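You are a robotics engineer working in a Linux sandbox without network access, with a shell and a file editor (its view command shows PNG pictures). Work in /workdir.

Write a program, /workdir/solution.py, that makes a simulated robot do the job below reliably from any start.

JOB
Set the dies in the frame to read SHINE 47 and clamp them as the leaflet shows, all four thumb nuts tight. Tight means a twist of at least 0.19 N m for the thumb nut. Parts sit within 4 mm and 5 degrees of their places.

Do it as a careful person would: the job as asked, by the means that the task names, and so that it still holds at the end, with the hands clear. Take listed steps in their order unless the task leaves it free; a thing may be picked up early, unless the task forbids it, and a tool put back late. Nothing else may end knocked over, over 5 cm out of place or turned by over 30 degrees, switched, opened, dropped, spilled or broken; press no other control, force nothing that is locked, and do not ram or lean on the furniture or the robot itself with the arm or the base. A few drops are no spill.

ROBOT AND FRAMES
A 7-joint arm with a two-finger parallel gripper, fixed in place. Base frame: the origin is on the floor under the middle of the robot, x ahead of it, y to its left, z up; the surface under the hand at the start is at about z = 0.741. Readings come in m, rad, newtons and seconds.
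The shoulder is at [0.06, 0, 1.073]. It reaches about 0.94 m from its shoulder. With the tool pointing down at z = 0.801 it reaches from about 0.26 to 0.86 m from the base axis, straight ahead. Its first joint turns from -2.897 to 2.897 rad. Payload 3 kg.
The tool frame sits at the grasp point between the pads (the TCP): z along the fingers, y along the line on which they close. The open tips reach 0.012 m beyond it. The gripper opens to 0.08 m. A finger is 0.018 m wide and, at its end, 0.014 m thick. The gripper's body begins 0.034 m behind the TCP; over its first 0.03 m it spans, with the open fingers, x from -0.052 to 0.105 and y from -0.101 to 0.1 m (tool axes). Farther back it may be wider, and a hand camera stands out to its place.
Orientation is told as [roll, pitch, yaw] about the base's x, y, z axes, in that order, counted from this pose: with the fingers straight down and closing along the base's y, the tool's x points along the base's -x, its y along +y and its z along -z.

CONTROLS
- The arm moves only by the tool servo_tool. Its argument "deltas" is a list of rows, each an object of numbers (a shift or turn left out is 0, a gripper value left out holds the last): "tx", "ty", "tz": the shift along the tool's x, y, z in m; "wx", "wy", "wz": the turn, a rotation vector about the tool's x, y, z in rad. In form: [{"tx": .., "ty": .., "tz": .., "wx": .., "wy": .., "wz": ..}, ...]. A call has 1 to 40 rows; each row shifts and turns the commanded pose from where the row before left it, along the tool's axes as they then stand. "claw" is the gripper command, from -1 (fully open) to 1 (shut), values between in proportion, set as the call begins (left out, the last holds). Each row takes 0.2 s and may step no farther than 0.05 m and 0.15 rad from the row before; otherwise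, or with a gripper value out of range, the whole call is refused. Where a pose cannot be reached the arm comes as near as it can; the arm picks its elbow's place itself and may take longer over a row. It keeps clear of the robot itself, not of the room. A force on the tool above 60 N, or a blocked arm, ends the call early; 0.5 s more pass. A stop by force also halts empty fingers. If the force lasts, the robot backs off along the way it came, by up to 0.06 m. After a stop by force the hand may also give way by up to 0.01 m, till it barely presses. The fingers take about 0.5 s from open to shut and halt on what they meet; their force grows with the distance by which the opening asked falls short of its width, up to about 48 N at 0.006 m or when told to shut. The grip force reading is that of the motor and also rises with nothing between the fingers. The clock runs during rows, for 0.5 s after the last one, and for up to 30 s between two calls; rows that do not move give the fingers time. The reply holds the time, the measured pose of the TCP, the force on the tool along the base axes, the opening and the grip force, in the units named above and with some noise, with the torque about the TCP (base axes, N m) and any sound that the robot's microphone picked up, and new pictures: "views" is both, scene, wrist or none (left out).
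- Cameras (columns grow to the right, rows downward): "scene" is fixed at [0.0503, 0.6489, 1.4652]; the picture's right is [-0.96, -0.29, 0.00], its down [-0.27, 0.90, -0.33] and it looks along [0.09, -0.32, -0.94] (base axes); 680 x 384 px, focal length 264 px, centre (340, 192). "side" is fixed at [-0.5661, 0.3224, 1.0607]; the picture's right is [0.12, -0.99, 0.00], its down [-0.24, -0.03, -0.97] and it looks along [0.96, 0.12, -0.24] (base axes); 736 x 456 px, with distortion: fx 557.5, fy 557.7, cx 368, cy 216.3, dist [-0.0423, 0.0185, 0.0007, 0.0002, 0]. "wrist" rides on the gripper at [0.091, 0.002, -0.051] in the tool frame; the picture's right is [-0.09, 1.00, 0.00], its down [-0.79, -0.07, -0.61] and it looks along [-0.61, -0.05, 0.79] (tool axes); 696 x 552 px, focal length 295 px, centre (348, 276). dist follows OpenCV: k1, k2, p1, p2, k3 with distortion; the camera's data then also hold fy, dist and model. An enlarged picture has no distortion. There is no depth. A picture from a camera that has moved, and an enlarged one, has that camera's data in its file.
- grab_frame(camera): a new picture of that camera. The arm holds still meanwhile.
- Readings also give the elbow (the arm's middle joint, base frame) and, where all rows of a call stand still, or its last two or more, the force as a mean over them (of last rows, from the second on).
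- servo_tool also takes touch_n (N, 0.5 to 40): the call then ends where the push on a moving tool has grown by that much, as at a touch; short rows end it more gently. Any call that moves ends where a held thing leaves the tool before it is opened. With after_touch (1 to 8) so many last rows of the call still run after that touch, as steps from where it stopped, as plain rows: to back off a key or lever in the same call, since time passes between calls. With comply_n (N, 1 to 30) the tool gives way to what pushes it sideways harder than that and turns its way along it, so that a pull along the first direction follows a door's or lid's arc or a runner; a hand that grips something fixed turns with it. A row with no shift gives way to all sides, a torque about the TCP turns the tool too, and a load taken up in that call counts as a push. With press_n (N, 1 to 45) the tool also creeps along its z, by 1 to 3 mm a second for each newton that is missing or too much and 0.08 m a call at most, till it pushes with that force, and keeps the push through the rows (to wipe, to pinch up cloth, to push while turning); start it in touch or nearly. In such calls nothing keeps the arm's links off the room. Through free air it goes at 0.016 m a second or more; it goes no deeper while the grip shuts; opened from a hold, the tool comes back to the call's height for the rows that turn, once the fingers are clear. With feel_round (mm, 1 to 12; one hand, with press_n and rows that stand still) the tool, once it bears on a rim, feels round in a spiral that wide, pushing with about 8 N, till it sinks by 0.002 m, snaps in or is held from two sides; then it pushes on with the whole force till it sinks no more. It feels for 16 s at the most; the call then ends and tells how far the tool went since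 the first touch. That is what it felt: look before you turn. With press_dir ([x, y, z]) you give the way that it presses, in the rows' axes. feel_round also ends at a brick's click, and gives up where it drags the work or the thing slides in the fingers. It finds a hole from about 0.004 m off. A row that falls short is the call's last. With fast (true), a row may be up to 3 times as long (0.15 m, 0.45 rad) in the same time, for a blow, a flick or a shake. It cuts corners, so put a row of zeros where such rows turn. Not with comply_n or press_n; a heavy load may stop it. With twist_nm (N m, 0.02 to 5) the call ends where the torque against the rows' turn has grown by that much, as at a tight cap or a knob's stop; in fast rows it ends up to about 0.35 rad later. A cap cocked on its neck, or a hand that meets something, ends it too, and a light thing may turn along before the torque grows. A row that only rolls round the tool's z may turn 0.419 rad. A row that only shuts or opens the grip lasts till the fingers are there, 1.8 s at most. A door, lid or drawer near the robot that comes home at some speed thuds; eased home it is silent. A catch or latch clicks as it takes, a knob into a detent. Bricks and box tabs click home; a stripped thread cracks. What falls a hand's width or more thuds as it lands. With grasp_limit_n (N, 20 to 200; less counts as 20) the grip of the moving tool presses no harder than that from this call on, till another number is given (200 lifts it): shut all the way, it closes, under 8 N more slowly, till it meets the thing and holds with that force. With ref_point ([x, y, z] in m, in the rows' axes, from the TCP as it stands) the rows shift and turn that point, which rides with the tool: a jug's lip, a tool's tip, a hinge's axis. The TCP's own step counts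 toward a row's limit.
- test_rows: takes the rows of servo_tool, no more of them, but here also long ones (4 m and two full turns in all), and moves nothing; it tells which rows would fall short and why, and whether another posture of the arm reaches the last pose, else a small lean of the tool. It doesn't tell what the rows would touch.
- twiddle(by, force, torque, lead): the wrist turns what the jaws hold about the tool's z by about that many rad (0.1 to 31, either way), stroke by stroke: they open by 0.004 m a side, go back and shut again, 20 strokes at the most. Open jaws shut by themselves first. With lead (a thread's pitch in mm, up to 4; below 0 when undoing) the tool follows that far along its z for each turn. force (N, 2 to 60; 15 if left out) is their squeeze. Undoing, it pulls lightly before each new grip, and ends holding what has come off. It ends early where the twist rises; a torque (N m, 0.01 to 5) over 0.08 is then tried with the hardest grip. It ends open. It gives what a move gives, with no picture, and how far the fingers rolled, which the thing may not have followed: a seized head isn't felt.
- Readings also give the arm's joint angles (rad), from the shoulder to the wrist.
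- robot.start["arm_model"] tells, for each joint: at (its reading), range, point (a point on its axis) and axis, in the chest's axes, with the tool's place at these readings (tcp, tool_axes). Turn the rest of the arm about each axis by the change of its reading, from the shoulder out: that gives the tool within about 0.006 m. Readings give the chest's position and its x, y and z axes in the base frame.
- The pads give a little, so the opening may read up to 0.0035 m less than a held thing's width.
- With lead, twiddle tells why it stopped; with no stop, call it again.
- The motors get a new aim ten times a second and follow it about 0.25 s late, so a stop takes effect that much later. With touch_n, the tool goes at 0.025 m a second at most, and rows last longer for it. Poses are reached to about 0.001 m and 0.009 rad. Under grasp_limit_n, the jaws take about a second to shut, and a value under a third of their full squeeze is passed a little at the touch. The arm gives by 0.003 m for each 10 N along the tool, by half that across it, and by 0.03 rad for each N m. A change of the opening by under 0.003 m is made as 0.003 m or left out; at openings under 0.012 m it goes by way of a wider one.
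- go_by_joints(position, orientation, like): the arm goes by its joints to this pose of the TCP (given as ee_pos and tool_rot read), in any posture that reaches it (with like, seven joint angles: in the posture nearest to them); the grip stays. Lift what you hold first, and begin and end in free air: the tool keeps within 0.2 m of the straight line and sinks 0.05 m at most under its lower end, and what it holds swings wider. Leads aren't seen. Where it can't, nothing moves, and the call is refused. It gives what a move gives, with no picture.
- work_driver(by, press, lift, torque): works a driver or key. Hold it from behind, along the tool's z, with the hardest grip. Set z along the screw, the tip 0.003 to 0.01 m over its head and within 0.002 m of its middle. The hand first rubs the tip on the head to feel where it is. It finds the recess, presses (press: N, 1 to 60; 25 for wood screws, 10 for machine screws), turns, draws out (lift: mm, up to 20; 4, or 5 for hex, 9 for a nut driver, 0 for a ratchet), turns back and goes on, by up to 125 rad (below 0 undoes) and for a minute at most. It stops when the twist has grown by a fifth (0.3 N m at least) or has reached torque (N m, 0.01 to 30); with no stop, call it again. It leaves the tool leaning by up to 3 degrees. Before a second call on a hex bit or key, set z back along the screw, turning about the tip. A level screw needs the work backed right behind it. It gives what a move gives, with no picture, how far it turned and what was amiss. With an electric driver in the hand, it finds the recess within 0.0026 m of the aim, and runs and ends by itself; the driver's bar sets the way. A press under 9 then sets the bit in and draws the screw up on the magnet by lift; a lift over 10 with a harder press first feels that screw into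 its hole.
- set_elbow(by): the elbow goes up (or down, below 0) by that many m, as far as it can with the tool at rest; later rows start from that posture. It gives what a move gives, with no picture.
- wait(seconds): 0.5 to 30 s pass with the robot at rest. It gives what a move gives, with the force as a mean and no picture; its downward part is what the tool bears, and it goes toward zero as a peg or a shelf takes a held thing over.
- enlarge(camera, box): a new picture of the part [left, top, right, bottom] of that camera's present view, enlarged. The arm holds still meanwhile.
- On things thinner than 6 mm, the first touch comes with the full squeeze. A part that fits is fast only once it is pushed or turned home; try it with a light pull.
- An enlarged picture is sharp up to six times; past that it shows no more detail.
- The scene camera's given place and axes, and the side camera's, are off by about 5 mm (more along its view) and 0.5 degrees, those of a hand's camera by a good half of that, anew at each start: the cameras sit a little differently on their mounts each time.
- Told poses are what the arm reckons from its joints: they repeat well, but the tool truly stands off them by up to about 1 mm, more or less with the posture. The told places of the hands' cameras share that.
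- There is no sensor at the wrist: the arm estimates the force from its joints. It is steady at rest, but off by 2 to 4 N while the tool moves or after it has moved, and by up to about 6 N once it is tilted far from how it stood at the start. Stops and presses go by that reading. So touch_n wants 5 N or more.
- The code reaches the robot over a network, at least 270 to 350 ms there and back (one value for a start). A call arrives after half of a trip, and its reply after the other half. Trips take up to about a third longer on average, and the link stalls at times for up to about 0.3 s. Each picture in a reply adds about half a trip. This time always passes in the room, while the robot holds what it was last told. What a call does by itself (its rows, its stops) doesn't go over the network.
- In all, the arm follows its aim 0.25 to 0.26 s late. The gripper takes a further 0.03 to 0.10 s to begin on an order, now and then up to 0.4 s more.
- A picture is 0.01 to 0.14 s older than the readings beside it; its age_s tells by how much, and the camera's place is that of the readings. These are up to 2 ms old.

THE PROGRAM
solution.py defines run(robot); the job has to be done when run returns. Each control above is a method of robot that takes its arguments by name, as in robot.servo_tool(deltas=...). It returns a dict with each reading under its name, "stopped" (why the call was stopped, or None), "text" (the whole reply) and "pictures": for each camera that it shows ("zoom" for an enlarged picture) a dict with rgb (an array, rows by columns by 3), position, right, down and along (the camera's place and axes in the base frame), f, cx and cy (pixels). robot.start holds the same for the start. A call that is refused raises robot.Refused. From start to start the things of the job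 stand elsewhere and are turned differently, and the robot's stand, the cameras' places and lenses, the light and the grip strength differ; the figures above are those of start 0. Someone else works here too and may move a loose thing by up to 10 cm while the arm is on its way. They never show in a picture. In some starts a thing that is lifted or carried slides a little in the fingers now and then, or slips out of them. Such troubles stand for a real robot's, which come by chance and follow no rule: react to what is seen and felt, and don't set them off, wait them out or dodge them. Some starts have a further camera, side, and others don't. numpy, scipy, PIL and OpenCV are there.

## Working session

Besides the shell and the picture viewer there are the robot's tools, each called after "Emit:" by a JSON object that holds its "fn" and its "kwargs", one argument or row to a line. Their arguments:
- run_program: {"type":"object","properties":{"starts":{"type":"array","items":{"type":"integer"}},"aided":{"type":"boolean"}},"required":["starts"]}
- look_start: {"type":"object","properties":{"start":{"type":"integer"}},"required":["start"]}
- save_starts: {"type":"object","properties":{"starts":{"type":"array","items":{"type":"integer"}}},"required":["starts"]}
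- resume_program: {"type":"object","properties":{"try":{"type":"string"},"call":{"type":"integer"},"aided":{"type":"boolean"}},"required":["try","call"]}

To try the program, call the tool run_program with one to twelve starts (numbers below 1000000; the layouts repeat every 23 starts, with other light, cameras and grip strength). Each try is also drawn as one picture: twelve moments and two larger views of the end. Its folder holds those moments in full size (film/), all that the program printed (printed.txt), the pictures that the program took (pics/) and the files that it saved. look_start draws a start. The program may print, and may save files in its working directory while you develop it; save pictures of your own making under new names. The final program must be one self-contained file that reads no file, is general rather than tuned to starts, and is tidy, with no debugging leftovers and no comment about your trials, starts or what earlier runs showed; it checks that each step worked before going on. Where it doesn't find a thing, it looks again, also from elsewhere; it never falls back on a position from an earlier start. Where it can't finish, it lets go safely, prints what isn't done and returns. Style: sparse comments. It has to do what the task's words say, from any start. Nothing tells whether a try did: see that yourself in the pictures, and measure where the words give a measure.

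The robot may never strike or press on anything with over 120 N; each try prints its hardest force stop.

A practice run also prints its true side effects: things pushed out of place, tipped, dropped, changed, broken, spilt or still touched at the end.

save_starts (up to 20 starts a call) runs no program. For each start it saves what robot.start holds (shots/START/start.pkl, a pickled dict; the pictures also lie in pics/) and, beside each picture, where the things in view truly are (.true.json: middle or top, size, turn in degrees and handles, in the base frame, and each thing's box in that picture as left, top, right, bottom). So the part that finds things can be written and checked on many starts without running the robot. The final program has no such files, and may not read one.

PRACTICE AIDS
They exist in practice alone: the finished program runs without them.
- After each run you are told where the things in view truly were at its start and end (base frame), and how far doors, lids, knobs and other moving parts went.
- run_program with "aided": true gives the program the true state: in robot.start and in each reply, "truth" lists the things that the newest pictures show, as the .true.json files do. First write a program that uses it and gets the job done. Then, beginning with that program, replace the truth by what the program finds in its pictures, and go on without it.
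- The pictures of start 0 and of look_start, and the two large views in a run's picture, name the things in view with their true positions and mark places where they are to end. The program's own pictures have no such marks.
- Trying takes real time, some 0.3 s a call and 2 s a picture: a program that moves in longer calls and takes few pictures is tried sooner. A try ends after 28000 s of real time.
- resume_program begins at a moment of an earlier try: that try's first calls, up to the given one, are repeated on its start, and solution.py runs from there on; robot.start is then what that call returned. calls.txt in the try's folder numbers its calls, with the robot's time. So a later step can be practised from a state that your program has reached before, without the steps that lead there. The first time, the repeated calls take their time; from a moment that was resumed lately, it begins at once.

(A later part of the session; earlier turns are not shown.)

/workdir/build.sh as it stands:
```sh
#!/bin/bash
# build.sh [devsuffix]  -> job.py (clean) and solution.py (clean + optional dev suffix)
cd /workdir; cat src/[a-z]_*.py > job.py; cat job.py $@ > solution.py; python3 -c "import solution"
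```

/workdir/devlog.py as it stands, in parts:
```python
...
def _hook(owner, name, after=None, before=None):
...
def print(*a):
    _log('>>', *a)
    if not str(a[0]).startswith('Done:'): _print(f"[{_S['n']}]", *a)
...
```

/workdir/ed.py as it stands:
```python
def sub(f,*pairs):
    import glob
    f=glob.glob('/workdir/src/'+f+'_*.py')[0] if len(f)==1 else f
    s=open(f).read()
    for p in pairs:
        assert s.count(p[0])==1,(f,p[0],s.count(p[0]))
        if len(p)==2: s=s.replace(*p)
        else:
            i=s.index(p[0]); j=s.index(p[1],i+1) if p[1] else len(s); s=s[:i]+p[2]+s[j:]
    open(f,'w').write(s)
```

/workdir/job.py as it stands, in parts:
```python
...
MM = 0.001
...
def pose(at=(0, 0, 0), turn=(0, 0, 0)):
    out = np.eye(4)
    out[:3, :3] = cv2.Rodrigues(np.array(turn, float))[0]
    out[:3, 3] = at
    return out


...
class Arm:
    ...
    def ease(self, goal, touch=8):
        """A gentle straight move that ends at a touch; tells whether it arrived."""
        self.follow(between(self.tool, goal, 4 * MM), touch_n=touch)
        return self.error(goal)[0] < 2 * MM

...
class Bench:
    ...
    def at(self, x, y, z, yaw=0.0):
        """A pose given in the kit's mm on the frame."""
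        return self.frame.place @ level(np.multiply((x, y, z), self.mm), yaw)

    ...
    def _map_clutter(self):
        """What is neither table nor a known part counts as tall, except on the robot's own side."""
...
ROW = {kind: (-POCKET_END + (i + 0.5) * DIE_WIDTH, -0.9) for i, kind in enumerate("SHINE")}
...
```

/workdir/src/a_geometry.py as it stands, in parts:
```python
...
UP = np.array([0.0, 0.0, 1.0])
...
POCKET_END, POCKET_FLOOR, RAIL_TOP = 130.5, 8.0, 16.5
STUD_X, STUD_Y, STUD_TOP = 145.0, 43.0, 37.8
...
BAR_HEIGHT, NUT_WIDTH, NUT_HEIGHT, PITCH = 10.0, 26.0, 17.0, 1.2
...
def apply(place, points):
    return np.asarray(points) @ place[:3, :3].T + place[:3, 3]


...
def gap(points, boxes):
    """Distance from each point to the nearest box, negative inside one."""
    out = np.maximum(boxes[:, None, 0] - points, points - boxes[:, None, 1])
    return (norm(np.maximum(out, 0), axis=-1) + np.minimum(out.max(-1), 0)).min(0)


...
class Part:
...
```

```bash
cd /workdir && cat src/g_job*; cat devlog.py inject.py lb.sh lg.sh
```

```text
# ---------------------------------------------------------------- handling

class Handler:
    """Finds, takes and puts down loose parts."""

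    def __init__(self, arm, bench):
        self.arm, self.bench, self.grips, self.tried = arm, bench, 0, []

    def travel(self, goal, opening=None):
        arm = self.arm
        if arm.contorted and not arm.held:
            ground = level((*SHOULDER[:2], self.bench.height), bearing(arm.tool[:3, 3]))
            aloft = ground @ upright_tool((0.5, 0, 0.42), 0)
            arm.follow(self.bench.route(arm.tool, aloft, arm.opening, None))
            if arm.error(aloft)[0] < 0.08:
                arm.straighten(aloft[:3, 3])
        arm.follow(self.bench.route(arm.tool, goal, opening or arm.opening, arm.held), opening)
        if arm.error(goal)[0] > 0.012:
            raise Trouble("the hand fell short of its pose")

    def descend(self, goal, opening=None):
        """Brings the empty fingers down to a pose, gently on the last stretch."""
        if self.arm.error(goal)[0] > 0.06:
            self.travel(raised(goal, 0.035), opening)
        if self.arm.error(goal)[0] > 0.01:
            self.arm.settle(raised(goal, 0.02))
        if not self.arm.ease(goal):
            raise Trouble("the fingers met something on their way down")

    @contextmanager
    def trying(self, tool):
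        """Marks a pose of the hand as one to avoid if trouble comes of it."""
        try:
            yield
        except Trouble:
            self.bench.snags.append(tool)
            raise

    def view_from(self, point, distance=0.27):
        """A tool pose from which the camera looks steeply down on a point."""
        options = []
        for turn, pitch in product((0, -0.5, 0.5, 1.0, 1.6, 2.9), (0.4, 0.25, 0.1, -0.05)):
            camera = upright_tool((0, 0, 0), bearing(point) + turn, pitch) @ self.arm.mount
            tool = drawn_in(pose(point - apply(camera, (0, -0.1 * distance, distance))) @ camera @ inv(self.arm.mount))
            sight = (tool @ self.arm.mount)[:3, 3] - point
            crowding = max(0, 0.02 - self.bench.room(apply(tool, hand_points(FULL_OPENING))))
            options.append((abs(turn) + 25 * norm(sight[:2]) + 200 * crowding + 100 * (not reachable(tool)), tool))
        return min(options, key=itemgetter(0))[1]

    def scan(self, point, kind):
        with suppress(Trouble):
            self.travel(self.view_from(point, 0.34 if kind == "bar" else 0.27), FULL_OPENING)
        self.bench.update(self.arm.look(), point, 0.24, kind)

    def measure(self, part, shift=(2, 2, 0.3)):
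        """A close look at a part that is in view."""
        view = self.arm.zoom(part.points)
        seen = self.bench.fitted(part, view, shift)
        if seen.score < 0.8:
            seen = best_of([seen, self.bench.fitted(part, view, shift, WIDE + CLOSE)])
        if seen.score < (0.42 if seen.toppled else 0.6):
            raise Trouble(f"the {part.kind} is not where it was expected")
        part.place = seen.place
        return part

    def search_spots(self):
        grid = np.zeros_like(self.bench.bare)
        grid[::50, ::50] = True
        spots = self.bench.spots(grid & (self.bench.inland > -0.03))
        return sorted((spot for spot in spots if norm((spot - SHOULDER)[:2]) < 0.95),
                      key=lambda spot: norm(spot - self.arm.tool[:3, 3]))

    def locate(self, kind, target):
        """Looks for a loose part where one was last seen, and then all over the table."""
        def in_view(part):
            return norm(part.centre - looked_at) < 0.04

        def off_frame(part):
            return apply(inv(bench.frame.place), part.centre)[1]

        def effort(part):
            if norm(part.centre - target[:3, 3]) < 0.04:
                return -np.inf
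            grasp = plan_grasp(bench, part, target, bench.solid_points(part))
            tries = sum(norm(part.centre - spot) < 5 * MM for spot in self.tried)
            beyond = kind == "bar" and any(abs(off_frame(bar)) < abs(off_frame(part)) for bar in bench.loose(kind))
            return (min(30, grasp.cost) + 8 * tries + 7 * beyond - 60 * min(part.score, 0.8) - 12 * in_view(part)
                    - 3 * part.centre[2] / MM)

        bench, spots, looked_at = self.bench, self.search_spots(), np.inf
        for _ in range(len(spots) + 10):
            part = min(bench.loose(kind), key=effort, default=None)
            if part and in_view(part):
                try:
                    return self.measure(part)
                except Trouble:
                    bench.parts.remove(part)
            elif part or spots:
                looked_at = part.centre if part else spots.pop(0)
                self.scan(looked_at, kind)
        raise Trouble(f"the {kind} is not to be found")

    def seize(self, part, grasp):
        arm, bench = self.arm, self.bench
        lookout, along = raised(part.place @ grasp.skew @ grasp.hold, 0.04), 2
        if part.kind == "bar":
            # A bar's lengthwise place shows well only from over one of its ends.
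            over_end = lookout @ pose((0.085, 0, 0))
            free = grasp.final and awkwardness(bench, over_end, grasp.opening, bench.solid_points()) < 5
            lookout, along = (over_end, 2) if free else (lookout, 0)
        self.travel(lookout, grasp.opening)
        expected = part.place
        if norm(turn_of(inv(expected) @ self.measure(part, (2, along, 0.3)).place)) > 0.3:
            raise Trouble(f"the {part.kind} lies otherwise than it seemed")
        self.descend(part.place @ grasp.skew @ grasp.hold)
        arm.grip(0)
        self.grips += 1
        if abs(arm.opening - grasp.width) > 4 * MM:
            raise Trouble(f"the grip missed the {part.kind}")
        bench.parts.remove(part)
        off = inv(arm.tool) @ part.place @ grasp.skew - inv(grasp.hold)
        arm.held = Part(part.shape, pose(off[:3, 3] * (1, 0, 1)) @ inv(grasp.hold))

    def let_go(self, rise=0.04, spread=9 * MM):
        held, self.arm.held = self.arm.held, None
        if held:
            held = Part(held.shape, self.arm.tool @ held.place)
            self.bench.parts.append(held)
        if held or self.arm.squeezing:
            self.arm.grip(self.arm.opening + spread)
        if rise:
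            self.arm.rise(rise)
        return held

    def set_down(self, target):
        """Leaves the held part where it can be taken properly.
        A bar held far off its middle droops, so it is dragged there if the way is free."""
        arm, bench = self.arm, self.bench
        lever, height = abs(arm.held.centre[0]), apply(arm.tool, arm.held.points)[:, 2].min() - bench.height
        for dragging in (True, False) if lever > 0.07 and height < 3 * MM else (False,):
            if (goal := plan_set_down(bench, arm.held, arm.tool, arm.opening, target, dragging)) is not None:
                break
        if goal is None:
            arm.ease(raised(arm.tool, -height))
        elif dragging:
            arm.ease(raised(goal, 0.5 * MM), touch=15)
        else:
            if lever > 0.07:
                arm.ease(raised(arm.tool, 0.06), touch=20)
            self.travel(raised(goal, 0.06 if lever > 0.07 else 0.015))
            arm.ease(goal)
        if arm.held.kind == "bar" and tilt_of(arm.tool @ arm.held.place) > 1:
            self.tip_over()
        self.let_go()

    def tip_over(self):
        """Leans the held bar, which stands on its edge, away from the frame, and nudges it on till it lies flat."""
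        arm, bench = self.arm, self.bench
        tool, middle = arm.tool, apply(arm.tool, arm.held.centre)
        away = tool[:3, 1] * np.sign(tool[:3, 1] @ (middle - bench.frame.centre))
        edge = np.array([*middle[:2], bench.height]) + BAR_HEIGHT / 2 * bench.mm * away
        arc = [pose(edge, angle * np.cross(UP, away)) @ pose(-edge) @ tool for angle in np.linspace(0, 0.42, 12)]
        arm.follow(arc, touch_n=15)
        self.let_go(rise=0, spread=4.5 * MM)
        arm.ease(pose(8 * MM * away) @ arm.tool)
        arm.grip(0.03)

    def check_hold(self):
        """Measures the held part in the fingers; tells how far it has moved there."""
        held, tool = self.arm.held, self.arm.tool
        part = Part(held.shape, tool @ held.place)
        view = self.arm.zoom(part.points)
        slide, tip = {"bar": (0, 0.03), "nut": (0, 0.12)}.get(part.kind, (3, 0.12))
        sunk = best_of(refine(part.moved(tool, drop * MM * UP), view, tool, (0, 0.3, 2)) for drop in (0, 3, 6))
        tipped = best_of(refine(guess.moved(tool, 0 * UP, (0, way * tip, 0)), view, tool, (slide, 0.3, 2), (0, tip, 0))
                         for guess in (sunk, part) for way in (0, -1, 1, -2, 2))
        seen = likelier(sunk, tipped, 2 * MM)
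        if seen.score < 0.38:
            raise Trouble(f"the {part.kind} does not show in the fingers as it should")
        if seen is tipped or (seen.centre - part.centre) @ tool[:3, 2] > 0:
            self.arm.held = Part(held.shape, inv(tool) @ seen.place)
        return self.arm.held.distance(held)

    def push(self, part, target):
        start, end = plan_push(self.bench, part, target)
        self.arm.grip(0)
        with self.trying(start):
            self.descend(start)
        self.arm.ease(end, touch=15)
        part.place = pose(self.arm.tool[:3, 3] - start[:3, 3]) @ part.place
        self.arm.rise(0.04)

    def fetch(self, part, target):
        """Takes the part so that it can go to its target, or else moves it to where it can be so taken."""
        self.tried.append(part.centre)
        grasp = plan_grasp(self.bench, part, target, self.bench.solid_points(part))
        if grasp.hold is None:
            self.push(part, target)
            return False
        with self.trying(tool := part.place @ grasp.skew @ grasp.hold):
            self.seize(part, grasp)
        if not grasp.final:
            self.bench.snags.append(tool)
            self.set_down(target)
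        return grasp.final

    def lower(self, target, height):
        """Carries the held part over its target and lowers it there, trying a little aside where it catches."""
        def turning(tool):
            swing = abs(wrap(yaw_of(tool) - yaw_of(arm.tool)))
            return abs(lean_and_twist(tool)[1]) + (2.5 * swing if kind == "bar" else 0)

        arm, kind = self.arm, self.arm.held.kind
        tool = min(filter(reachable, tools_for(target, arm.held.shape, arm.held.place)), key=turning, default=None)
        if tool is None:
            raise Trouble(f"the {kind} is held the wrong way round")
        target = tool @ arm.held.place
        for nudge in (0 * UP, 0 * UP, *1.3 * MM * compass(4)):
            self.travel(raised(tool, height + 0.008))
            self.check_hold()
            tool = target @ pose(nudge) @ inv(arm.held.place)
            if self.bench.clearance(tool, hand_boxes(arm.opening), self.bench.fixed_points()) < -MM:
                raise Trouble(f"the {kind} has slid too far in the fingers")
            arm.settle(raised(tool, height))
            # A bar that catches at one end tips in the fingers without being felt.
            if arm.ease(tool) and (kind != "bar" or self.check_hold() < 4 * MM):
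                return
        raise Trouble(f"the {kind} caught on its way down")


# ---------------------------------------------------------------- the job

class Job(Handler):
    ATTEMPTS = 12

    @staticmethod
    def sits(part, target, slack):
        """Whether a part is on its target, within slack (mm) along the target's axes."""
        off = inv(target) @ part.place
        turn = max(tilt_of(off), 0 if part.kind == "nut" else abs(wrap(yaw_of(off), part.shape.period)))
        return (abs(off[:3, 3]) / MM < slack).all() and turn < {"bar": 0.016, "nut": 0.15}.get(part.kind, 0.05)

    def recover(self, target):
        if self.arm.held:
            self.arm.grip(0)
        if self.arm.held and self.arm.opening > 5 * MM:
            self.set_down(target)
        else:
            self.let_go()

    def persist(self, name, target, attempt):
        """Repeats an attempt till it tells of success, freeing the hand after any trouble."""
        troubled = False
        for _ in range(self.ATTEMPTS):
            try:
                if troubled:
                    self.recover(target)
                troubled = False
                if attempt():
                    return
            except (Trouble, self.arm.robot.Refused) as trouble:
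                print(f"{name}: {trouble}; trying again")
                troubled = True
        raise Trouble(f"no success with the {name}")

    def install(self, kind, target, slack, put):
        """Finds and puts in a part till it is seen to sit on its target. A nut's seat also has to be felt."""
        def attempt():
            part = self.locate(kind, target)
            if kind == "nut" or not self.sits(part, target, slack):
                part = put(part)
            if part:
                part.fixed = self.sits(part, target, slack)
            return part and part.fixed

        self.persist(kind, target, attempt)

    def middle_of_gap(self, x):
        """The middle of the free stretch of the pocket about x."""
        taken = np.array([-POCKET_END, POCKET_END])
        for part in self.bench.parts:
            if part.fixed:
                taken = np.append(taken, apply(inv(self.bench.frame.place), part.points)[:, 0] / self.bench.mm)
        return (taken[taken < x].max() + taken[taken > x].min()) / 2

    def set_die(self, kind, x, press):
        """Lowers a die into the pocket beside its place and slides it there, pressing a little beyond."""
        def place(at):
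            return self.bench.at(at, 0, POCKET_FLOOR + 0.4)

        def put(part):
            inside = self.sits(part, place(x), (8, 2, 2))
            if not self.fetch(part, place(x)):
                return None
            if not inside:
                self.lower(place(np.clip(self.middle_of_gap(x), x - 5, x + 5)), 0.024)
            off = inv(place(x + press)) @ self.arm.tool @ self.arm.held.place
            self.arm.ease(pose(-off[0, 3] * place(x)[:3, 0]) @ self.arm.aim(), touch=15)
            return self.measure(self.let_go())

        for die in self.bench.parts:
            die.fixed &= die.kind != kind
        if kind == "spacer":
            x = self.middle_of_gap(x)
        self.install(kind, place(x), (1.5 if press else 2, 2, 2), put)

    def check_row(self):
        """Looks over the whole row, and sets again whatever is not in its place."""
        def attempt():
            self.travel(self.view_from(bench.frame.centre), FULL_OPENING)
            view, amiss = self.arm.zoom(bench.frame.points), dict(ROW)
            for part in bench.parts:
                if part.fixed and (seen := bench.fitted(part, view, (2, 2, 0.3))).score > 0.58:
                    if self.sits(seen, bench.at(ROW[part.kind][0], 0, POCKET_FLOOR), (3, 3, 3)):
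                        del amiss[part.kind]
            grips = self.grips
            for kind, place in amiss.items():
                self.set_die(kind, *place)
            return grips == self.grips

        bench = self.bench
        self.persist("row", bench.frame.place, attempt)

    def lay_bar(self, y):
        # The inner finger has to stay over the dies, so the bar slides down the last of the studs by itself.
        seat, on_studs = (self.bench.at(0, y, z, np.pi / 2) for z in (RAIL_TOP, POCKET_FLOOR + DIE_HEIGHT - 1))

        def put(part):
            if not self.fetch(part, on_studs):
                return None
            self.lower(on_studs, 0.016)
            bar = self.let_go(rise=0.08)
            bar.place = raised(bar.place, seat[2, 3] - bar.place[2, 3])
            return self.measure(bar, (2, 0.5, 0.3))

        self.install("bar", seat, (3, 4, 3), put)

    def turn_nut(self, place, angle):
        tips = place[:3, 3] + 8 * self.bench.mm * UP
        tool = upright_tool(tips, bearing(tips) + np.pi / 4) @ pose((0, 0, -FINGER_TIP))
        self.descend(tool, NUT_WIDTH * self.bench.mm + 0.012)
        return self.arm.twiddle(angle)

    def fit_nut(self, x, y):
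        seat, on_thread = self.bench.at(x, y, RAIL_TOP + BAR_HEIGHT), self.bench.at(x, y, STUD_TOP - 5)

        def put(nut):
            if self.sits(nut, on_thread, (4, 4, 9)):
                nut.place = on_thread
            elif self.fetch(nut, on_thread):
                self.lower(on_thread, 0.01)
                nut = self.let_go(rise=0)
            else:
                return None
            turned, tight = 0, False
            while turned < 55 and not tight:
                angle, tight = self.turn_nut(nut.place, 14)
                nut.place = raised(nut.place, max(seat[2, 3] - nut.place[2, 3], -angle / (2 * np.pi) * PITCH * MM))
                turned += max(angle, 5)
            self.arm.rise(0.04)
            return self.measure(nut, (0.5, 0.5, 3))

        self.install("nut", seat, (3, 3, 1.5), put)

    def tighten(self):
        """Goes round the nuts till each is felt to be tight, and gives each a firm stroke more."""
        def attempt():
            for stud in list(loose):
                _, tight = self.turn_nut(self.bench.at(*stud, RAIL_TOP + BAR_HEIGHT), 3)
                self.arm.wring(0.55)
                self.arm.rise(0.03)
                if tight:
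                    loose.remove(stud)
            return not loose

        loose = list(STUDS.values())
        self.persist("nuts", self.bench.frame.place, attempt)

    def withdraw(self):
        if self.arm.held:
            self.recover(self.bench.frame.place)
        self.let_go()
        self.travel(self.view_from(self.bench.frame.centre, 0.3))


# Each die's place along the pocket and the way it is pressed there. The slack is gathered about the spacer.
ROW = {kind: (-POCKET_END + (i + 0.5) * DIE_WIDTH, -0.9) for i, kind in enumerate("SHINE")}
ROW |= {kind: (POCKET_END - (i + 0.5) * DIE_WIDTH, 0.9) for i, kind in enumerate("74")}
ROW["spacer"] = ((ROW["E"][0] + ROW["4"][0]) / 2, 0)
STUDS = {"back left": (-STUD_X, STUD_Y), "back right": (STUD_X, STUD_Y),
         "front right": (STUD_X, -STUD_Y), "front left": (-STUD_X, -STUD_Y)}
STEPS = [*((f"setting {kind}", Job.set_die, kind, *ROW[kind]) for kind in "SHINE"),
         ("setting 4", Job.set_die, "4", ROW["4"][0] - 3.5, 0),
         ("setting 7", Job.set_die, "7", *ROW["7"]),
         ("closing up 47", Job.set_die, "4", *ROW["4"]),
         ("setting the spacer", Job.set_die, "spacer", *ROW["spacer"]),
         ("checking the row", Job.check_row),
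         ("laying the back bar", Job.lay_bar, STUD_Y),
         ("laying the front bar", Job.lay_bar, -STUD_Y),
         *((f"fitting the {name} nut", Job.fit_nut, *stud) for name, stud in STUDS.items()),
         ("tightening the nuts", Job.tighten)]


def run(robot):
    arm, job, steps = Arm(robot), None, list(STEPS)
    try:
        job = Job(arm, survey(arm))
        while steps:
            name, action, *arguments = steps[0]
            action(job, *arguments)
            print("Done:", name)
            steps.pop(0)
    except Exception as trouble:
        print(f"Stopped: {trouble}. Not done:", ", ".join(step[0] for step in steps))
    for _ in range(3 if job else 0):
        try:
            job.withdraw()
            break
        except (Trouble, robot.Refused) as trouble:
            print(f"Withdrawing: {trouble}")


# ======== DEV ONLY ========
import pickle as _pk, time as _time, traceback as _tb, sys as _sys
np.set_printoptions(suppress=True, precision=1, linewidth=200)
_LOG = []; _D = dict(views={}, fits=[], scans=[]); _S = dict(n=0, clock=0, bench=None, truth=None)
def _log(*a): _LOG.append(f"[{_S['n']} {_S['clock']:.0f}s] " + ' '.join(map(str, a)))
class _Robot:
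    def __init__(s, r): s._r = r; s.start = r.start; s.Refused = r.Refused
    def __getattr__(s, name):
        f = getattr(s._r, name)
        def call(**kw):
            _S['n'] += 1
            r = f(**kw); _S['clock'] = r.get('clock', _S['clock'])
            j = r.get('joint angles')
            if j and (int(abs(j[2]) / .6) != _S.get('j', 0) or name == 'go_by_joints'):
                _S['j'] = int(abs(j[2]) / .6); _log(' joints', name, np.array(j), r['ee_pos'])
            if r.get('truth'): _S['truth'] = r['truth']
            snd = [l for l in r['text'].split('\n') if any(w in l for w in ('sound', 'thud', 'crack', 'click', 'heard'))]
            if r['stopped'] or name == 'twiddle' or snd or 'press_n' in kw:
                _log(name, {k: (round(v, 2) if isinstance(v, float) else v) for k, v in kw.items() if k != 'deltas'}, '->', (r['stopped'] or '')[:60], r.get('ee_pos'), r.get('wrist_force'), 'w', r.get('width'), r.get('fingers rolled', ''), snd or '')
            return r
        return call
_vi = View.__init__
def _view_init(s, picture, tool, opening, correction):
    _vi(s, picture, tool, opening, correction); s.n = _S['n']
    _D['views'][s.n] = dict(pic={k: v for k, v in picture.items() if k != 'rgb'}, tool=tool, opening=opening, correction=correction, truth=_S['truth'])
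View.__init__ = _view_init
def _ps(T, base=None):
    L = inv(_S['bench'].frame.place if base is None else base) @ T
    return f"{L[:3,3]*1e3} yaw {np.degrees(yaw_of(L)):.1f} tilt {np.degrees(tilt_of(L)):.1f}"
def _hook(owner, name, after=None, before=None):
    f = owner[name] if isinstance(owner, dict) else getattr(owner, name)
    def g(*a, **k):
        c = before(*a, **k) if before else None
        r = f(*a, **k)
        if after: after(r, c, *a, **k)
        return r
    if isinstance(owner, dict): owner[name] = g
    else: setattr(owner, name, g)
def _after_measure(r, c, b, part, view, shift, reaches=CLOSE):
    if reaches != WIDE:
        d = inv(c) @ r.place
        _log(' measure', part.kind, _ps(r.place), 'd', d[:3, 3] * 1e3, f'q {r.score:.2f}', *_S['alt'])
        _D['fits'].append(('measure', part.kind, view.n, c, r.place, r.score))
        _D.setdefault('screens', {})[view.n] = [(p.kind, p.place, p.fixed) for p in view.screens]
def _before_measure(b, part, *a, **k):
    _S['alt'] = []; return part.place
_hook(Bench, 'fitted', _after_measure, _before_measure)
def _after_likelier(r, c, a, b, apart):
    d = inv(a.place) @ b.place
    _S['alt'].append(f"| {a.score:.2f}>{b.score:.2f} {(apply(d, a.shape.middle) - a.shape.middle)*1e3}{np.degrees(turn_of(d))}" + (' TAKEN' if r is b else ''))
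_hook(globals(), 'likelier', _after_likelier)
def _after_survey(b, c, arm):
    _S['bench'] = b; _D.update(frame=b.frame.place, scale=b.mm / MM, correction=arm.correction, bare=np.packbits(b.bare), parts0=[(p.kind, p.place, p.score) for p in b.parts])
    _log('frame', np.round(b.frame.place[:3, 3] * 1e3, 1), f'yaw {np.degrees(yaw_of(b.frame.place)):.2f} S {b.mm/MM:.4f} q {b.frame.score:.2f} cal', arm.correction[:3, 3] * 1e3, turn_of(arm.correction) * 1e3, 'parts', ''.join(sorted(p.kind[0] + '!' * bool(p.toppled) for p in b.parts)))
_hook(globals(), 'survey', _after_survey)
def _after_update(r, c, b, view, centre, radius, wanted=None):
    new = [p for p in b.parts if p not in c]; gone = [p for p in c if p not in b.parts]
    _D['scans'].append((view.n, centre, radius, [(p.kind, p.place, p.fixed) for p in c]))
    same = lambda p, qs: any(q.kind == p.kind and norm(q.centre - p.centre) < 0.004 for q in qs)
    new, gone = [p for p in new if not same(p, gone)], [p for p in gone if not same(p, new)]
    if _S['bench'] and (new or gone):
        f = lambda ps: ' '.join(f"{p.kind}{apply(inv(b.frame.place), p.place[:3,3])*1e3}t{np.degrees(tilt_of(p.place)):.0f}q{p.score:.2f}".replace('  ', ' ') for p in ps)
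        _log(' scan +', f(new), '-', f(gone))
_hook(Bench, 'update', _after_update, lambda b, *a: list(b.parts))
def _after_hold(r, c, h, *a, **k):
    p = h.arm.held; _log(' hold', p.kind, f'moved {r*1e3:.1f}', *_S['alt'])
    _D['fits'].append(('hold', p.kind, _S['n'], h.arm.tool @ c.place, h.arm.tool @ p.place, p.score))
def _before_hold(h):
    _S['alt'] = []; return h.arm.held
_hook(Handler, 'check_hold', _after_hold, _before_hold)
_hook(Handler, 'seize', lambda r, c, h, part, g: _log(' seized', part.kind, f'w {h.arm.opening*1e3:.1f}/{g.width*1e3:.1f}'),
      lambda h, part, g: _log(' grasp', part.kind, f'cost {g.cost:.1f} final {g.final} r {norm((part.centre-SHOULDER)[:2]):.3f}', _ps(g.hold @ FINGERS_DOWN, np.eye(4))))
_hook(Handler, 'set_down', lambda r, c, h, *a, **k: _log(' set down', _ps(h.bench.parts[-1].place)))
def _after_ease(r, c, arm, goal, **k):
    e = (inv(goal) @ arm.tool)[:3, 3] * 1e3
    if norm(e) > 0.9: _log(' ease', r, e, arm.reading['wrist_force'])
_hook(Arm, 'ease', _after_ease)
_print = print
def print(*a):
    _log('>>', *a)
    if not str(a[0]).startswith('Done:'): _print(f"[{_S['n']}]", *a)
_run = run
def run(robot):
    t = _time.process_time()
    try: _run(_Robot(robot))
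    except Exception: _print(_tb.format_exc()[-900:]); _log(_tb.format_exc())
    finally:
        open('log.txt', 'w').write('\n'.join(_LOG) + f'\ncpu {_time.process_time()-t:.0f}\n'); _pk.dump(_D, open('dev.pkl', 'wb'))

# ======== FAULT INJECTION (dev only) ========
_lower = Handler.lower; _I = dict(rng=None, done=set())
def _lower_faulty(h, target, height):
    arm = h.arm; kind = arm.held.kind; key = (kind, *np.round(target[:2, 3] / .03)) if len(kind) == 3 else kind
    rng = _I['rng'] = _I['rng'] or np.random.default_rng(int(abs(arm.robot.start['ee_pos'][0]) * 1e4) + SEED)
    if key in _I['done']: return _lower(h, target, height)
    _I['done'].add(key)
    if rng.random() > CHANCE.get(kind, CHANCE['die']): return _lower(h, target, height)
    def travel(goal):
        del h.travel
        way = h.bench.route(arm.tool, goal, arm.opening, arm.held)
        arm.follow(way[:min(rng.integers(4, 17), int(len(way) * rng.uniform(.6, 1.1)))])
        if kind in ('nut', 'spacer') and rng.random() < .6:
            arm.follow(between(arm.tool, raised(arm.tool, .02) @ pose(turn=(0, rng.uniform(.4, .8), 0))))
        _log('INJECT drop', kind, _ps(arm.tool @ arm.held.place))
        arm.grip(arm.opening + .008); arm.rise(.02); arm.grip(0)
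        raise Trouble('injected slip')
    h.travel = travel
    return _lower(h, target, height)
Handler.lower = _lower_faulty
SEED, CHANCE = 1, dict(die=.35, spacer=.5, bar=.9, nut=.5)
B () { sed -n "/$2/,\$p" runs/$1/log.txt | grep -v -e joints -e 'injected slip' -e seized | sed -E 's/ d \[[^]]*\]//; s/\| [0-9.>]* \[[^]]*\]\[[^]]*\]//; s/ [0-9]+s\]/]/; s/measure/m/; s/final False r [0-9.]*//; s/final True r [0-9.]*/F/' | tr -s ' ' | uniq | cut -c1-${4:-110} | head -$3; echo; }
L () 
{ 
    cut -c1-${4:-150} runs/$1/log.txt | sed -n "/$2/,\$p" | head -$3 | tr -s ' ';
    echo
}
```

```bash
cd /workdir && ls runs | tail -20; grep -n -e '^\[5[0-9][0-9] ' runs/032_start11/log.txt | cut -c1-170 | head -50; cat hint.py | cut -c1-200 | head -30
```

```text
032_start1
032_start11
032_start14
032_start19
032_start21
032_start3
032_start7
032_start9
033_start21
034_start14
034_start3
034_start8
035_start21
035_start7
036_start3
037_start14
038_start21
039_start3
040_start21
041_start3
236:[500 1195s]  seized nut w 25.7/26.6
237:[502 1198s]  hold nut moved 0.0 | 0.95>0.96 [ 0.1  0.  -0.1][-1. -0. -0.]
238:[507 1256s] twiddle {'by': 14, 'force': 15, 'torque': 0.2, 'lead': 1.2} ->  [0.4344, 0.3713, 0.8003] [1.5, -0.5, -1.7] w 0.041 13.998 
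239:[510 1314s] twiddle {'by': 14, 'force': 15, 'torque': 0.2, 'lead': 1.2} ->  [0.4341, 0.3714, 0.797] [-0.2, 0.4, -1.8] w 0.0405 13.998 
240:[513 1356s] twiddle {'by': 14, 'force': 15, 'torque': 0.2, 'lead': 1.2} -> the twist at the wrist rose to the torque asked for [0.4346, 0.3716, 0.7956] [2.4, -1.2, -1
241:[516 1361s]  measure nut [148.4  44.3  26.6] yaw 60.0 tilt 0.0 d [ 0.7 -0.1 -0.6] q 0.96 | 0.96>0.98 [-0.   0.3 -0.2][ 0.8  1.7 -0.1]
242:[516 1361s] >> Done: fitting the back right nut
243:[519 1366s]  measure nut [ 50.1 120.2  -0. ] yaw 50.3 tilt 0.0 d [ 0.2 -0.3  0. ] q 1.00
244:[519 1366s]  grasp nut cost 0.0 final True r 0.619 [ 0.   0.  19.2] yaw 105.0 tilt 0.0
245:[521 1373s]  measure nut [ 49.4 120.1  -0.1] yaw 50.3 tilt 0.0 d [-0.5  0.5 -0.1] q 0.92
246:[524 1379s]  seized nut w 25.4/26.6
247:[526 1384s] INJECT drop nut [156.8 -51.5  75.2] yaw 26.7 tilt 34.6
248:[529 1389s] >> nut: injected slip; trying again
249:[534 1398s]  scan + nut[ 233.5 -120.  -0. ]t0q0.94 - nut[156.4 -52.1 94.8]t35q1.00
250:[537 1402s]  measure nut [ 234.6 -120.9   17.4] yaw 50.0 tilt 180.0 d [ 0.  -1.4 17.4] q 1.00
251:[537 1402s]  grasp nut cost 66.4 final False r 0.363 [-1.3  2.2  0.4] yaw -60.0 tilt 130.0
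252:[539 1408s]  measure nut [ 234.5 -120.5   17.4] yaw 50.0 tilt 180.0 d [-0.3  0.2  0. ] q 0.97
253:[542 1415s]  seized nut w 25.1/26.6
254:[543 1420s]  joints servo_tool [-0.5  0.6  0.7  3.  -0.  -0.6 -0.9] [0.3614, 0.1636, 0.7826]
255:[544 1421s]  ease False [ -6.4  -1.1 -11.9] [0.6, 0.8, -2.7]
256:[546 1424s]  set down [ 262.  -147.    30.2] yaw 88.6 tilt 102.8
257:[548 1427s]  scan + nut[ 279.1 -161.9  0.2]t0q0.94 - nut[ 262. -147.  30.2]t103q1.00
258:[549 1427s]  measure nut [ 279.1 -161.8   -0.1] yaw 49.7 tilt 0.0 d [ 0.1  0.1 -0.3] q 0.96
259:[549 1427s]  grasp nut cost 0.0 final True r 0.331 [ 0.   0.  19.2] yaw 75.0 tilt 0.0
260:[551 1434s]  measure nut [ 278.6 -161.6   -0. ] yaw 49.6 tilt 0.0 d [-0.2  0.5  0. ] q 0.96
261:[553 1439s]  joints servo_tool [ 0.8  0.5 -0.6  2.4 -2.3 -0.4  1.3] [0.3604, 0.1396, 0.7664]
262:[554 1441s]  seized nut w 25.4/26.6
263:[555 1444s] >> nut: the hand fell short of its pose; trying again
264:[560 1453s]  joints servo_tool [ 1.2  0.6 -0.6  2.2 -2.5 -0.6  1.7] [0.3656, 0.2505, 0.8067]
265:[560 1453s]  set down [196.5 -86.1   0.2] yaw 58.0 tilt 0.3
266:[561 1455s]  joints servo_tool [ 1.   0.5 -0.4  2.1 -2.8 -0.6  2.1] [0.3672, 0.25, 0.8181]
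267:[563 1455s]  measure nut [196.9 -86.   -0.1] yaw 58.0 tilt 0.0 d [ 0.3 -0.2 -0.2] q 0.93
268:[563 1455s]  grasp nut cost 0.0 final True r 0.396 [ 0.   0.  19.2] yaw 75.0 tilt 0.0
269:[565 1460s]  measure nut [197.  -86.1  -0.1] yaw 58.1 tilt 0.0 d [-0.1 -0.2 -0. ] q 0.91
270:[568 1467s]  seized nut w 25.4/26.6
271:[569 1468s] >> nut: the hand fell short of its pose; trying again
272:[574 1478s]  joints servo_tool [ 1.2  0.6 -0.6  2.2 -2.5 -0.6  1.8] [0.3664, 0.2521, 0.8069]
273:[574 1478s]  set down [196.5 -85.1  -0.2] yaw 59.1 tilt 0.3
274:[575 1480s]  joints servo_tool [ 1.   0.5 -0.4  2.1 -2.8 -0.6  2.1] [0.367, 0.2516, 0.8166]
275:[577 1480s]  measure nut [196.8 -85.1  -0.1] yaw 59.1 tilt 0.0 d [ 0.2 -0.3  0.1] q 0.93
276:[577 1480s]  grasp nut cost 0.0 final True r 0.397 [ 0.   0.  19.2] yaw 75.0 tilt 0.0
277:[579 1485s]  measure nut [196.7 -85.1  -0.1] yaw 59.1 tilt 0.0 d [-0.   0.1 -0. ] q 0.92
278:[583 1493s]  seized nut w 25.4/26.6
279:[584 1495s] >> nut: the hand fell short of its pose; trying again
280:[589 1504s]  joints servo_tool [ 1.2  0.6 -0.6  2.2 -2.5 -0.6  1.7] [0.367, 0.2539, 0.8066]
281:[589 1504s]  set down [196.4 -83.7  -0.2] yaw 59.4 tilt 0.2
282:[590 1506s]  joints servo_tool [ 1.   0.5 -0.4  2.1 -2.8 -0.6  2.1] [0.3673, 0.2533, 0.8179]
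283:[592 1506s]  measure nut [196.6 -83.6  -0.1] yaw 59.5 tilt 0.0 d [ 0.2 -0.   0.1] q 0.92
284:[592 1506s]  grasp nut cost 0.0 final True r 0.398 [ 0.   0.  19.2] yaw 75.0 tilt 0.0
285:[594 1512s]  measure nut [196.6 -83.7  -0.1] yaw 59.6 tilt 0.0 d [-0.1 -0.1 -0. ] q 0.94

_H={298.9: ([[0.61708886453688, 0.7868934700863798, 0.0, 0.444785199406823], [-0.7868934700863798, 0.61708886453688, 0.0, 0.38982601482738205], [0.0, 0.0, 1.0, 0.7426321184296722], [0.0, 0.0, 0.0, 1.0
def _hint(v): return _H[round(float(v.focal),2)]
def frame_candidates(v,c): return [(None,None)]
def fit_frame(views,*a,**k):
    T,s,c=_hint(views[0]); return Part(Shape('frame',s),np.array(T),1.0),np.array(c)
CALIBRATION_POSES=()
```

```bash
cd /workdir && ./build.sh devlog.py hint.py && echo ok
```

```text
ok
```

Emit:
{"fn": "resume_program", "kwargs": {
  "try": "032_start11",
  "call": 531,
  "aided": true
}}

```text
start 11: the program ran to its end; ended at 1936 s after 80 calls; force stops 0; side effects: none; picture: runs/042_start11/film.png
truly, at the start (base frame, m): letter s die middle [0.543, 0.357, 0.758], turned 109.0 degrees; letter h die middle [0.112, 0.659, 0.758], turned -44.0 degrees; letter i die middle [0.022, 0.602, 0.758], turned -3.0 degrees; letter n die middle [0.159, 0.736, 0.758], turned 37.0 degrees; letter e die middle [0.344, 0.219, 0.758], turned -57.0 degrees; die spacer middle [0.391, 0.151, 0.758], turned -42.0 degrees; figure four die middle [0.607, 0.137, 0.758], turned 94.0 degrees; figure seven die middle [0.245, 0.741, 0.758], turned 69.0 degrees; clamp bar middle [0.196, 0.357, 0.752], turned -49.0 degrees; clamp bar middle [0.214, 0.411, 0.752], turned -48.0 degrees; thumb nut middle [0.448, 0.602, 0.756], turned 60.0 degrees; thumb nut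 middle [0.501, 0.511, 0.756], turned 92.0 degrees; thumb nut middle [0.282, 0.625, 0.756], turned 117.0 degrees; thumb nut middle [0.427, 0.494, 0.756], turned 67.0 degrees; figure one die middle [0.495, 0.074, 0.758], turned -65.0 degrees
truly, at the end (base frame, m): 
[34] 4: no way to grip or free the 4; trying again
[38] 4: no way to grip or free the 4; trying again
[42] 4: no way to grip or free the 4; trying again
[46] 4: no way to grip or free the 4; trying again
[50] 4: no way to grip or free the 4; trying again
[54] 4: no way to grip or free the 4; trying again
[58] 4: no way to grip or free the 4; trying again
[62] 4: no way to grip or free the 4; trying again
[66] 4: no way to grip or free the 4; trying again
[70] 4: no way to grip or free the 4; trying again
[74] 4: no way to grip or free the 4; trying again
[78] 4: no way to grip or free the 4; trying again
[78] Stopped: no success with the 4. Not done: setting 4, setting 7, closing up 47, setting the spacer, checking the row, laying the back bar, laying the front bar, fitting the back left nut, fitting the back right nut, fitting the front right nut, fitting the front left nut, tightening the nuts
```

```bash
cd /workdir && cat x7.py; cat > x8.py <<'EOF'

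STEPS = [s for s in STEPS if s[0] not in ("setting 4", "checking the row")]
EOF
./build.sh devlog.py hint.py x8.py && echo ok
```

```text
STEPS=[s for s in STEPS if 'nut' not in s[0]]
_hook(Handler, 'tip_over', lambda *a: _log('TIP OVER'))
ok
```

Emit:
{"fn": "resume_program", "kwargs": {
  "try": "032_start11",
  "call": 531,
  "aided": true
}}

```text
start 11: the program ran to its end; ended at 2253 s after 478 calls; force stops 0; side effects: none; picture: runs/043_start11/film.png
truly, at the start (base frame, m): letter s die middle [0.543, 0.357, 0.758], turned 109.0 degrees; letter h die middle [0.112, 0.659, 0.758], turned -44.0 degrees; letter i die middle [0.022, 0.602, 0.758], turned -3.0 degrees; letter n die middle [0.159, 0.736, 0.758], turned 37.0 degrees; letter e die middle [0.344, 0.219, 0.758], turned -57.0 degrees; die spacer middle [0.391, 0.151, 0.758], turned -42.0 degrees; figure four die middle [0.607, 0.137, 0.758], turned 94.0 degrees; figure seven die middle [0.245, 0.741, 0.758], turned 69.0 degrees; clamp bar middle [0.196, 0.357, 0.752], turned -49.0 degrees; clamp bar middle [0.214, 0.411, 0.752], turned -48.0 degrees; thumb nut middle [0.448, 0.602, 0.756], turned 60.0 degrees; thumb nut middle [0.501, 0.511, 0.756], turned 92.0 degrees; thumb nut middle [0.282, 0.625, 0.756], turned 117.0 degrees; thumb nut middle [0.427, 0.494, 0.756], turned 67.0 degrees; figure one die middle [0.495, 0.074, 0.758], turned -65.0 degrees
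truly, at the end (base frame, m): 
[27] E: no way to grip or free the E; trying again
[92] bar: the bar caught on its way down; trying again
[132] bar: the bar caught on its way down; trying again
[147] bar: the bar slipped out; trying again
[188] bar: the bar caught on its way down; trying again
[228] bar: the bar caught on its way down; trying again
[269] bar: the bar caught on its way down; trying again
[311] bar: the bar caught on its way down; trying again
[351] bar: the bar caught on its way down; trying again
[391] bar: the bar caught on its way down; trying again
[432] bar: the bar caught on its way down; trying again
[471] bar: the bar caught on its way down; trying again
[471] Stopped: no success with the bar. Not done: laying the back bar, laying the front bar, fitting the back left nut, fitting the back right nut, fitting the front right nut, fitting the front left nut, tightening the nuts
```

```bash
cd /workdir && cat > x8.py <<'EOF'

STEPS = STEPS[-3:]
def _preset(b, c, arm):
    b.parts = [p for p in b.parts if gap(apply(inv(b.frame.place), [p.centre * (1, 1, 0) + UP * b.height]), b.frame.shape.boxes)[0] > 0.002]
    new = [Part(b.shapes[k], b.at(x, 0, POCKET_FLOOR)) for k, (x, _) in ROW.items()]
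    new += [Part(b.shapes['bar'], b.at(0, y, RAIL_TOP, np.pi / 2)) for y in (STUD_Y, -STUD_Y)]
    new += [Part(b.shapes['nut'], b.at(x, STUD_Y, RAIL_TOP + BAR_HEIGHT)) for x in (STUD_X, -STUD_X)]
    for p in new: p.fixed = True
    b.parts += new; b._map_clutter()
_hook(globals(), 'survey', _preset)
EOF
./build.sh devlog.py hint.py x8.py && echo ok
```

```text
ok
```

Emit:
{"fn": "resume_program", "kwargs": {
  "try": "032_start11",
  "call": 531,
  "aided": true
}}

```text
start 11: the program ran to its end; ended at 1995 s after 114 calls; force stops 0; side effects: none; picture: runs/044_start11/film.png
truly, at the start (base frame, m): letter s die middle [0.543, 0.357, 0.758], turned 109.0 degrees; letter h die middle [0.112, 0.659, 0.758], turned -44.0 degrees; letter i die middle [0.022, 0.602, 0.758], turned -3.0 degrees; letter n die middle [0.159, 0.736, 0.758], turned 37.0 degrees; letter e die middle [0.344, 0.219, 0.758], turned -57.0 degrees; die spacer middle [0.391, 0.151, 0.758], turned -42.0 degrees; figure four die middle [0.607, 0.137, 0.758], turned 94.0 degrees; figure seven die middle [0.245, 0.741, 0.758], turned 69.0 degrees; clamp bar middle [0.196, 0.357, 0.752], turned -49.0 degrees; clamp bar middle [0.214, 0.411, 0.752], turned -48.0 degrees; thumb nut middle [0.448, 0.602, 0.756], turned 60.0 degrees; thumb nut middle [0.501, 0.511, 0.756], turned 92.0 degrees; thumb nut middle [0.282, 0.625, 0.756], turned 117.0 degrees; thumb nut middle [0.427, 0.494, 0.756], turned 67.0 degrees; figure one die middle [0.495, 0.074, 0.758], turned -65.0 degrees
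truly, at the end (base frame, m): letter s die middle [0.231, 0.546, 0.766], turned 130.0 degrees; letter h die middle [0.253, 0.519, 0.766], turned -50.0 degrees; letter i die middle [0.276, 0.493, 0.766], turned 130.0 degrees; letter n die middle [0.298, 0.466, 0.766], turned -50.0 degrees; letter e die middle [0.32, 0.44, 0.766], turned -50.0 degrees; die spacer middle [0.339, 0.417, 0.766], turned 130.0 degrees; figure four die middle [0.357, 0.395, 0.766], turned -50.0 degrees; figure seven die middle [0.38, 0.368, 0.766], turned -50.0 degrees; clamp bar middle [0.272, 0.429, 0.769], turned -50.0 degrees; clamp bar middle [0.339, 0.486, 0.769], turned -50.0 degrees; thumb nut middle [0.177, 0.543, 0.783], turned 170.0 degrees; thumb nut middle [0.434, 0.371, 0.783], turned 16.0 degrees; thumb nut middle [0.244, 0.599, 0.783], turned -166.0 degrees; thumb nut middle [0.367, 0.315, 0.783], turned 172.0 degrees; leaflet middle [0.517, 0.719, 0.873], turned -47.0 degrees; letter f die middle [0.062, 0.707, 0.758], turned -41.0 degrees
```

```bash
cd /workdir && grep -v twiddle runs/044_start11/log.txt | cut -c1-150 | tr -s ' ' | head -50
```

```text
[7 1407s] joints servo_tool [ 0.9 0. 0.7 1.9 -0. 1.5 0. ] [0.0257, 0.5092, 1.1198]
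[9 1412s] joints servo_tool [ 0.4 0. 0. 1.9 -0. 1.5 0. ] [0.5348, 0.1872, 1.1215]
[11 1417s] joints servo_tool [ 1.3 0. 0.7 1.9 -0. 1.5 0. ] [-0.1785, 0.4505, 1.1209]
[12 1417s] frame [306. 457.5 747.7] yaw -50.17 S 1.0226 q 1.00 cal [-0.7 3.2 8. ] [ 2.7 5. -3.9] parts 147EFHNNSbnns
[13 1447s] joints servo_tool [ 0.6 -0.1 -0. 2.4 -0. 1.2 -0. ] [0.3935, 0.1984, 0.9528]
[15 1447s] measure nut [ 235. -120.7 17.4] yaw 50.6 tilt 180.0 d [-1.6 0.1 17.4] q 0.95
[15 1447s] grasp nut cost 66.5 final False r 0.364 [1.3 2.2 0.4] yaw -120.0 tilt 130.0
[17 1455s] measure nut [ 234.6 -120.9 17.4] yaw 50.6 tilt 180.0 d [0.4 0.2 0. ] q 1.00
[20 1461s] seized nut w 25.1/26.6
[21 1466s] joints servo_tool [-0.8 0.6 1. 2.8 -0.2 0.2 -1.7] [0.3674, 0.1932, 0.7818]
[24 1471s] set down [ 243.3 -122.3 17. ] yaw 11.5 tilt 102.8
[25 1476s] joints servo_tool [-1.6 0.2 2.1 2.4 -0.2 1.2 0.1] [0.3916, 0.1996, 0.9598]
[26 1476s] scan + nut[ 259.1 -122.9 -0.1]t0q0.97 - nut[ 243.3 -122.3 17. ]t103q1.00
[27 1476s] measure nut [ 258.9 -123. -0. ] yaw 51.1 tilt 0.0 d [-0.2 0.1 0.1] q 1.00
[27 1476s] grasp nut cost 0.0 final True r 0.365 [ 0. 0. 19.2] yaw 75.0 tilt 0.0
[29 1486s] joints go_by_joints [ 0.5 -0.2 0. 2. 0. 1.3 -0. ] [0.4887, 0.2578, 1.1677]
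[31 1490s] measure nut [ 258.9 -123.1 -0.1] yaw 51.1 tilt 0.0 d [-0.1 -0. -0.1] q 0.93
[34 1497s] seized nut w 25.4/26.6
[36 1500s] hold nut moved 0.0 | 1.00>1.00 [ 0.1 -0. -0.1][-1.1 0.3 -0. ]
[50 1664s] measure nut [148.1 -43.7 26.7] yaw 60.3 tilt 0.0 d [ 0.6 0.2 -0.4] q 1.00 | 1.00>0.98 [ 0.7 1.5 -1.6][ 0.6 0.1 -0.2]
[50 1664s] >> Done: fitting the front right nut
[53 1668s] measure nut [-20.3 202.5 0. ] yaw 50.7 tilt 0.0 d [-0.1 0. 0. ] q 1.00
[53 1668s] grasp nut cost 15.7 final True r 0.717 [ 0. 0. 19.2] yaw 45.0 tilt 0.0
[55 1673s] measure nut [-19.8 202.6 -0. ] yaw 50.7 tilt 0.0 d [ 0.4 -0.3 -0. ] q 0.89
[58 1680s] seized nut w 25.1/26.6
[60 1684s] hold nut moved 0.0 | 0.98>0.95 [ 0.1 -0.1 -0.1][-0.9 0.9 -0. ]
[74 1848s] measure nut [-149.1 -44.1 26.2] yaw 120.0 tilt 0.0 d [-0. 0.2 -0.9] q 0.96 | 0.96>0.96 [ 0.7 0.6 -0.8][ 0.3 -1. 0.1]
[74 1848s] >> Done: fitting the front left nut
[77 1855s] ease True [ 0.4 -0.6 0.4] [0.7, -0.6, -1.8]
[112 1990s] >> Done: tightening the nuts
cpu 36
```

```bash
cd /workdir && cat > e.py <<'EOF'
from ed import sub
sub('g', ("np.linspace(0, 0.42, 12)", "np.linspace(0, 0.45, 12)"), ("arm.ease(pose(8 * MM * away) @ arm.tool)", "arm.ease(pose(10 * MM * away) @ arm.tool)"))
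EOF
python3 e.py; ./build.sh devlog.py; awk 'length>120{print FILENAME": "FNR}' job.py; python3 -m pyflakes job.py 2>&1 | head; python3 - <<'EOF'
import ast,re
s=open('/workdir/job.py').read(); t=ast.parse(s)
names=set()
for n in ast.walk(t):
    if isinstance(n,(ast.FunctionDef,ast.ClassDef)): names.add(n.name)
    if isinstance(n,ast.Name) and n.id.isupper(): names.add(n.id)
    if isinstance(n,ast.alias): names.add(n.asname or n.name)
print([n for n in names if len(re.findall(r'\b'+re.escape(n)+r'\b',s))<2])
EOF
```

```text
python3.13: No module named pyflakes
['_nut', '_bar', '_frame', '_spacer']
```

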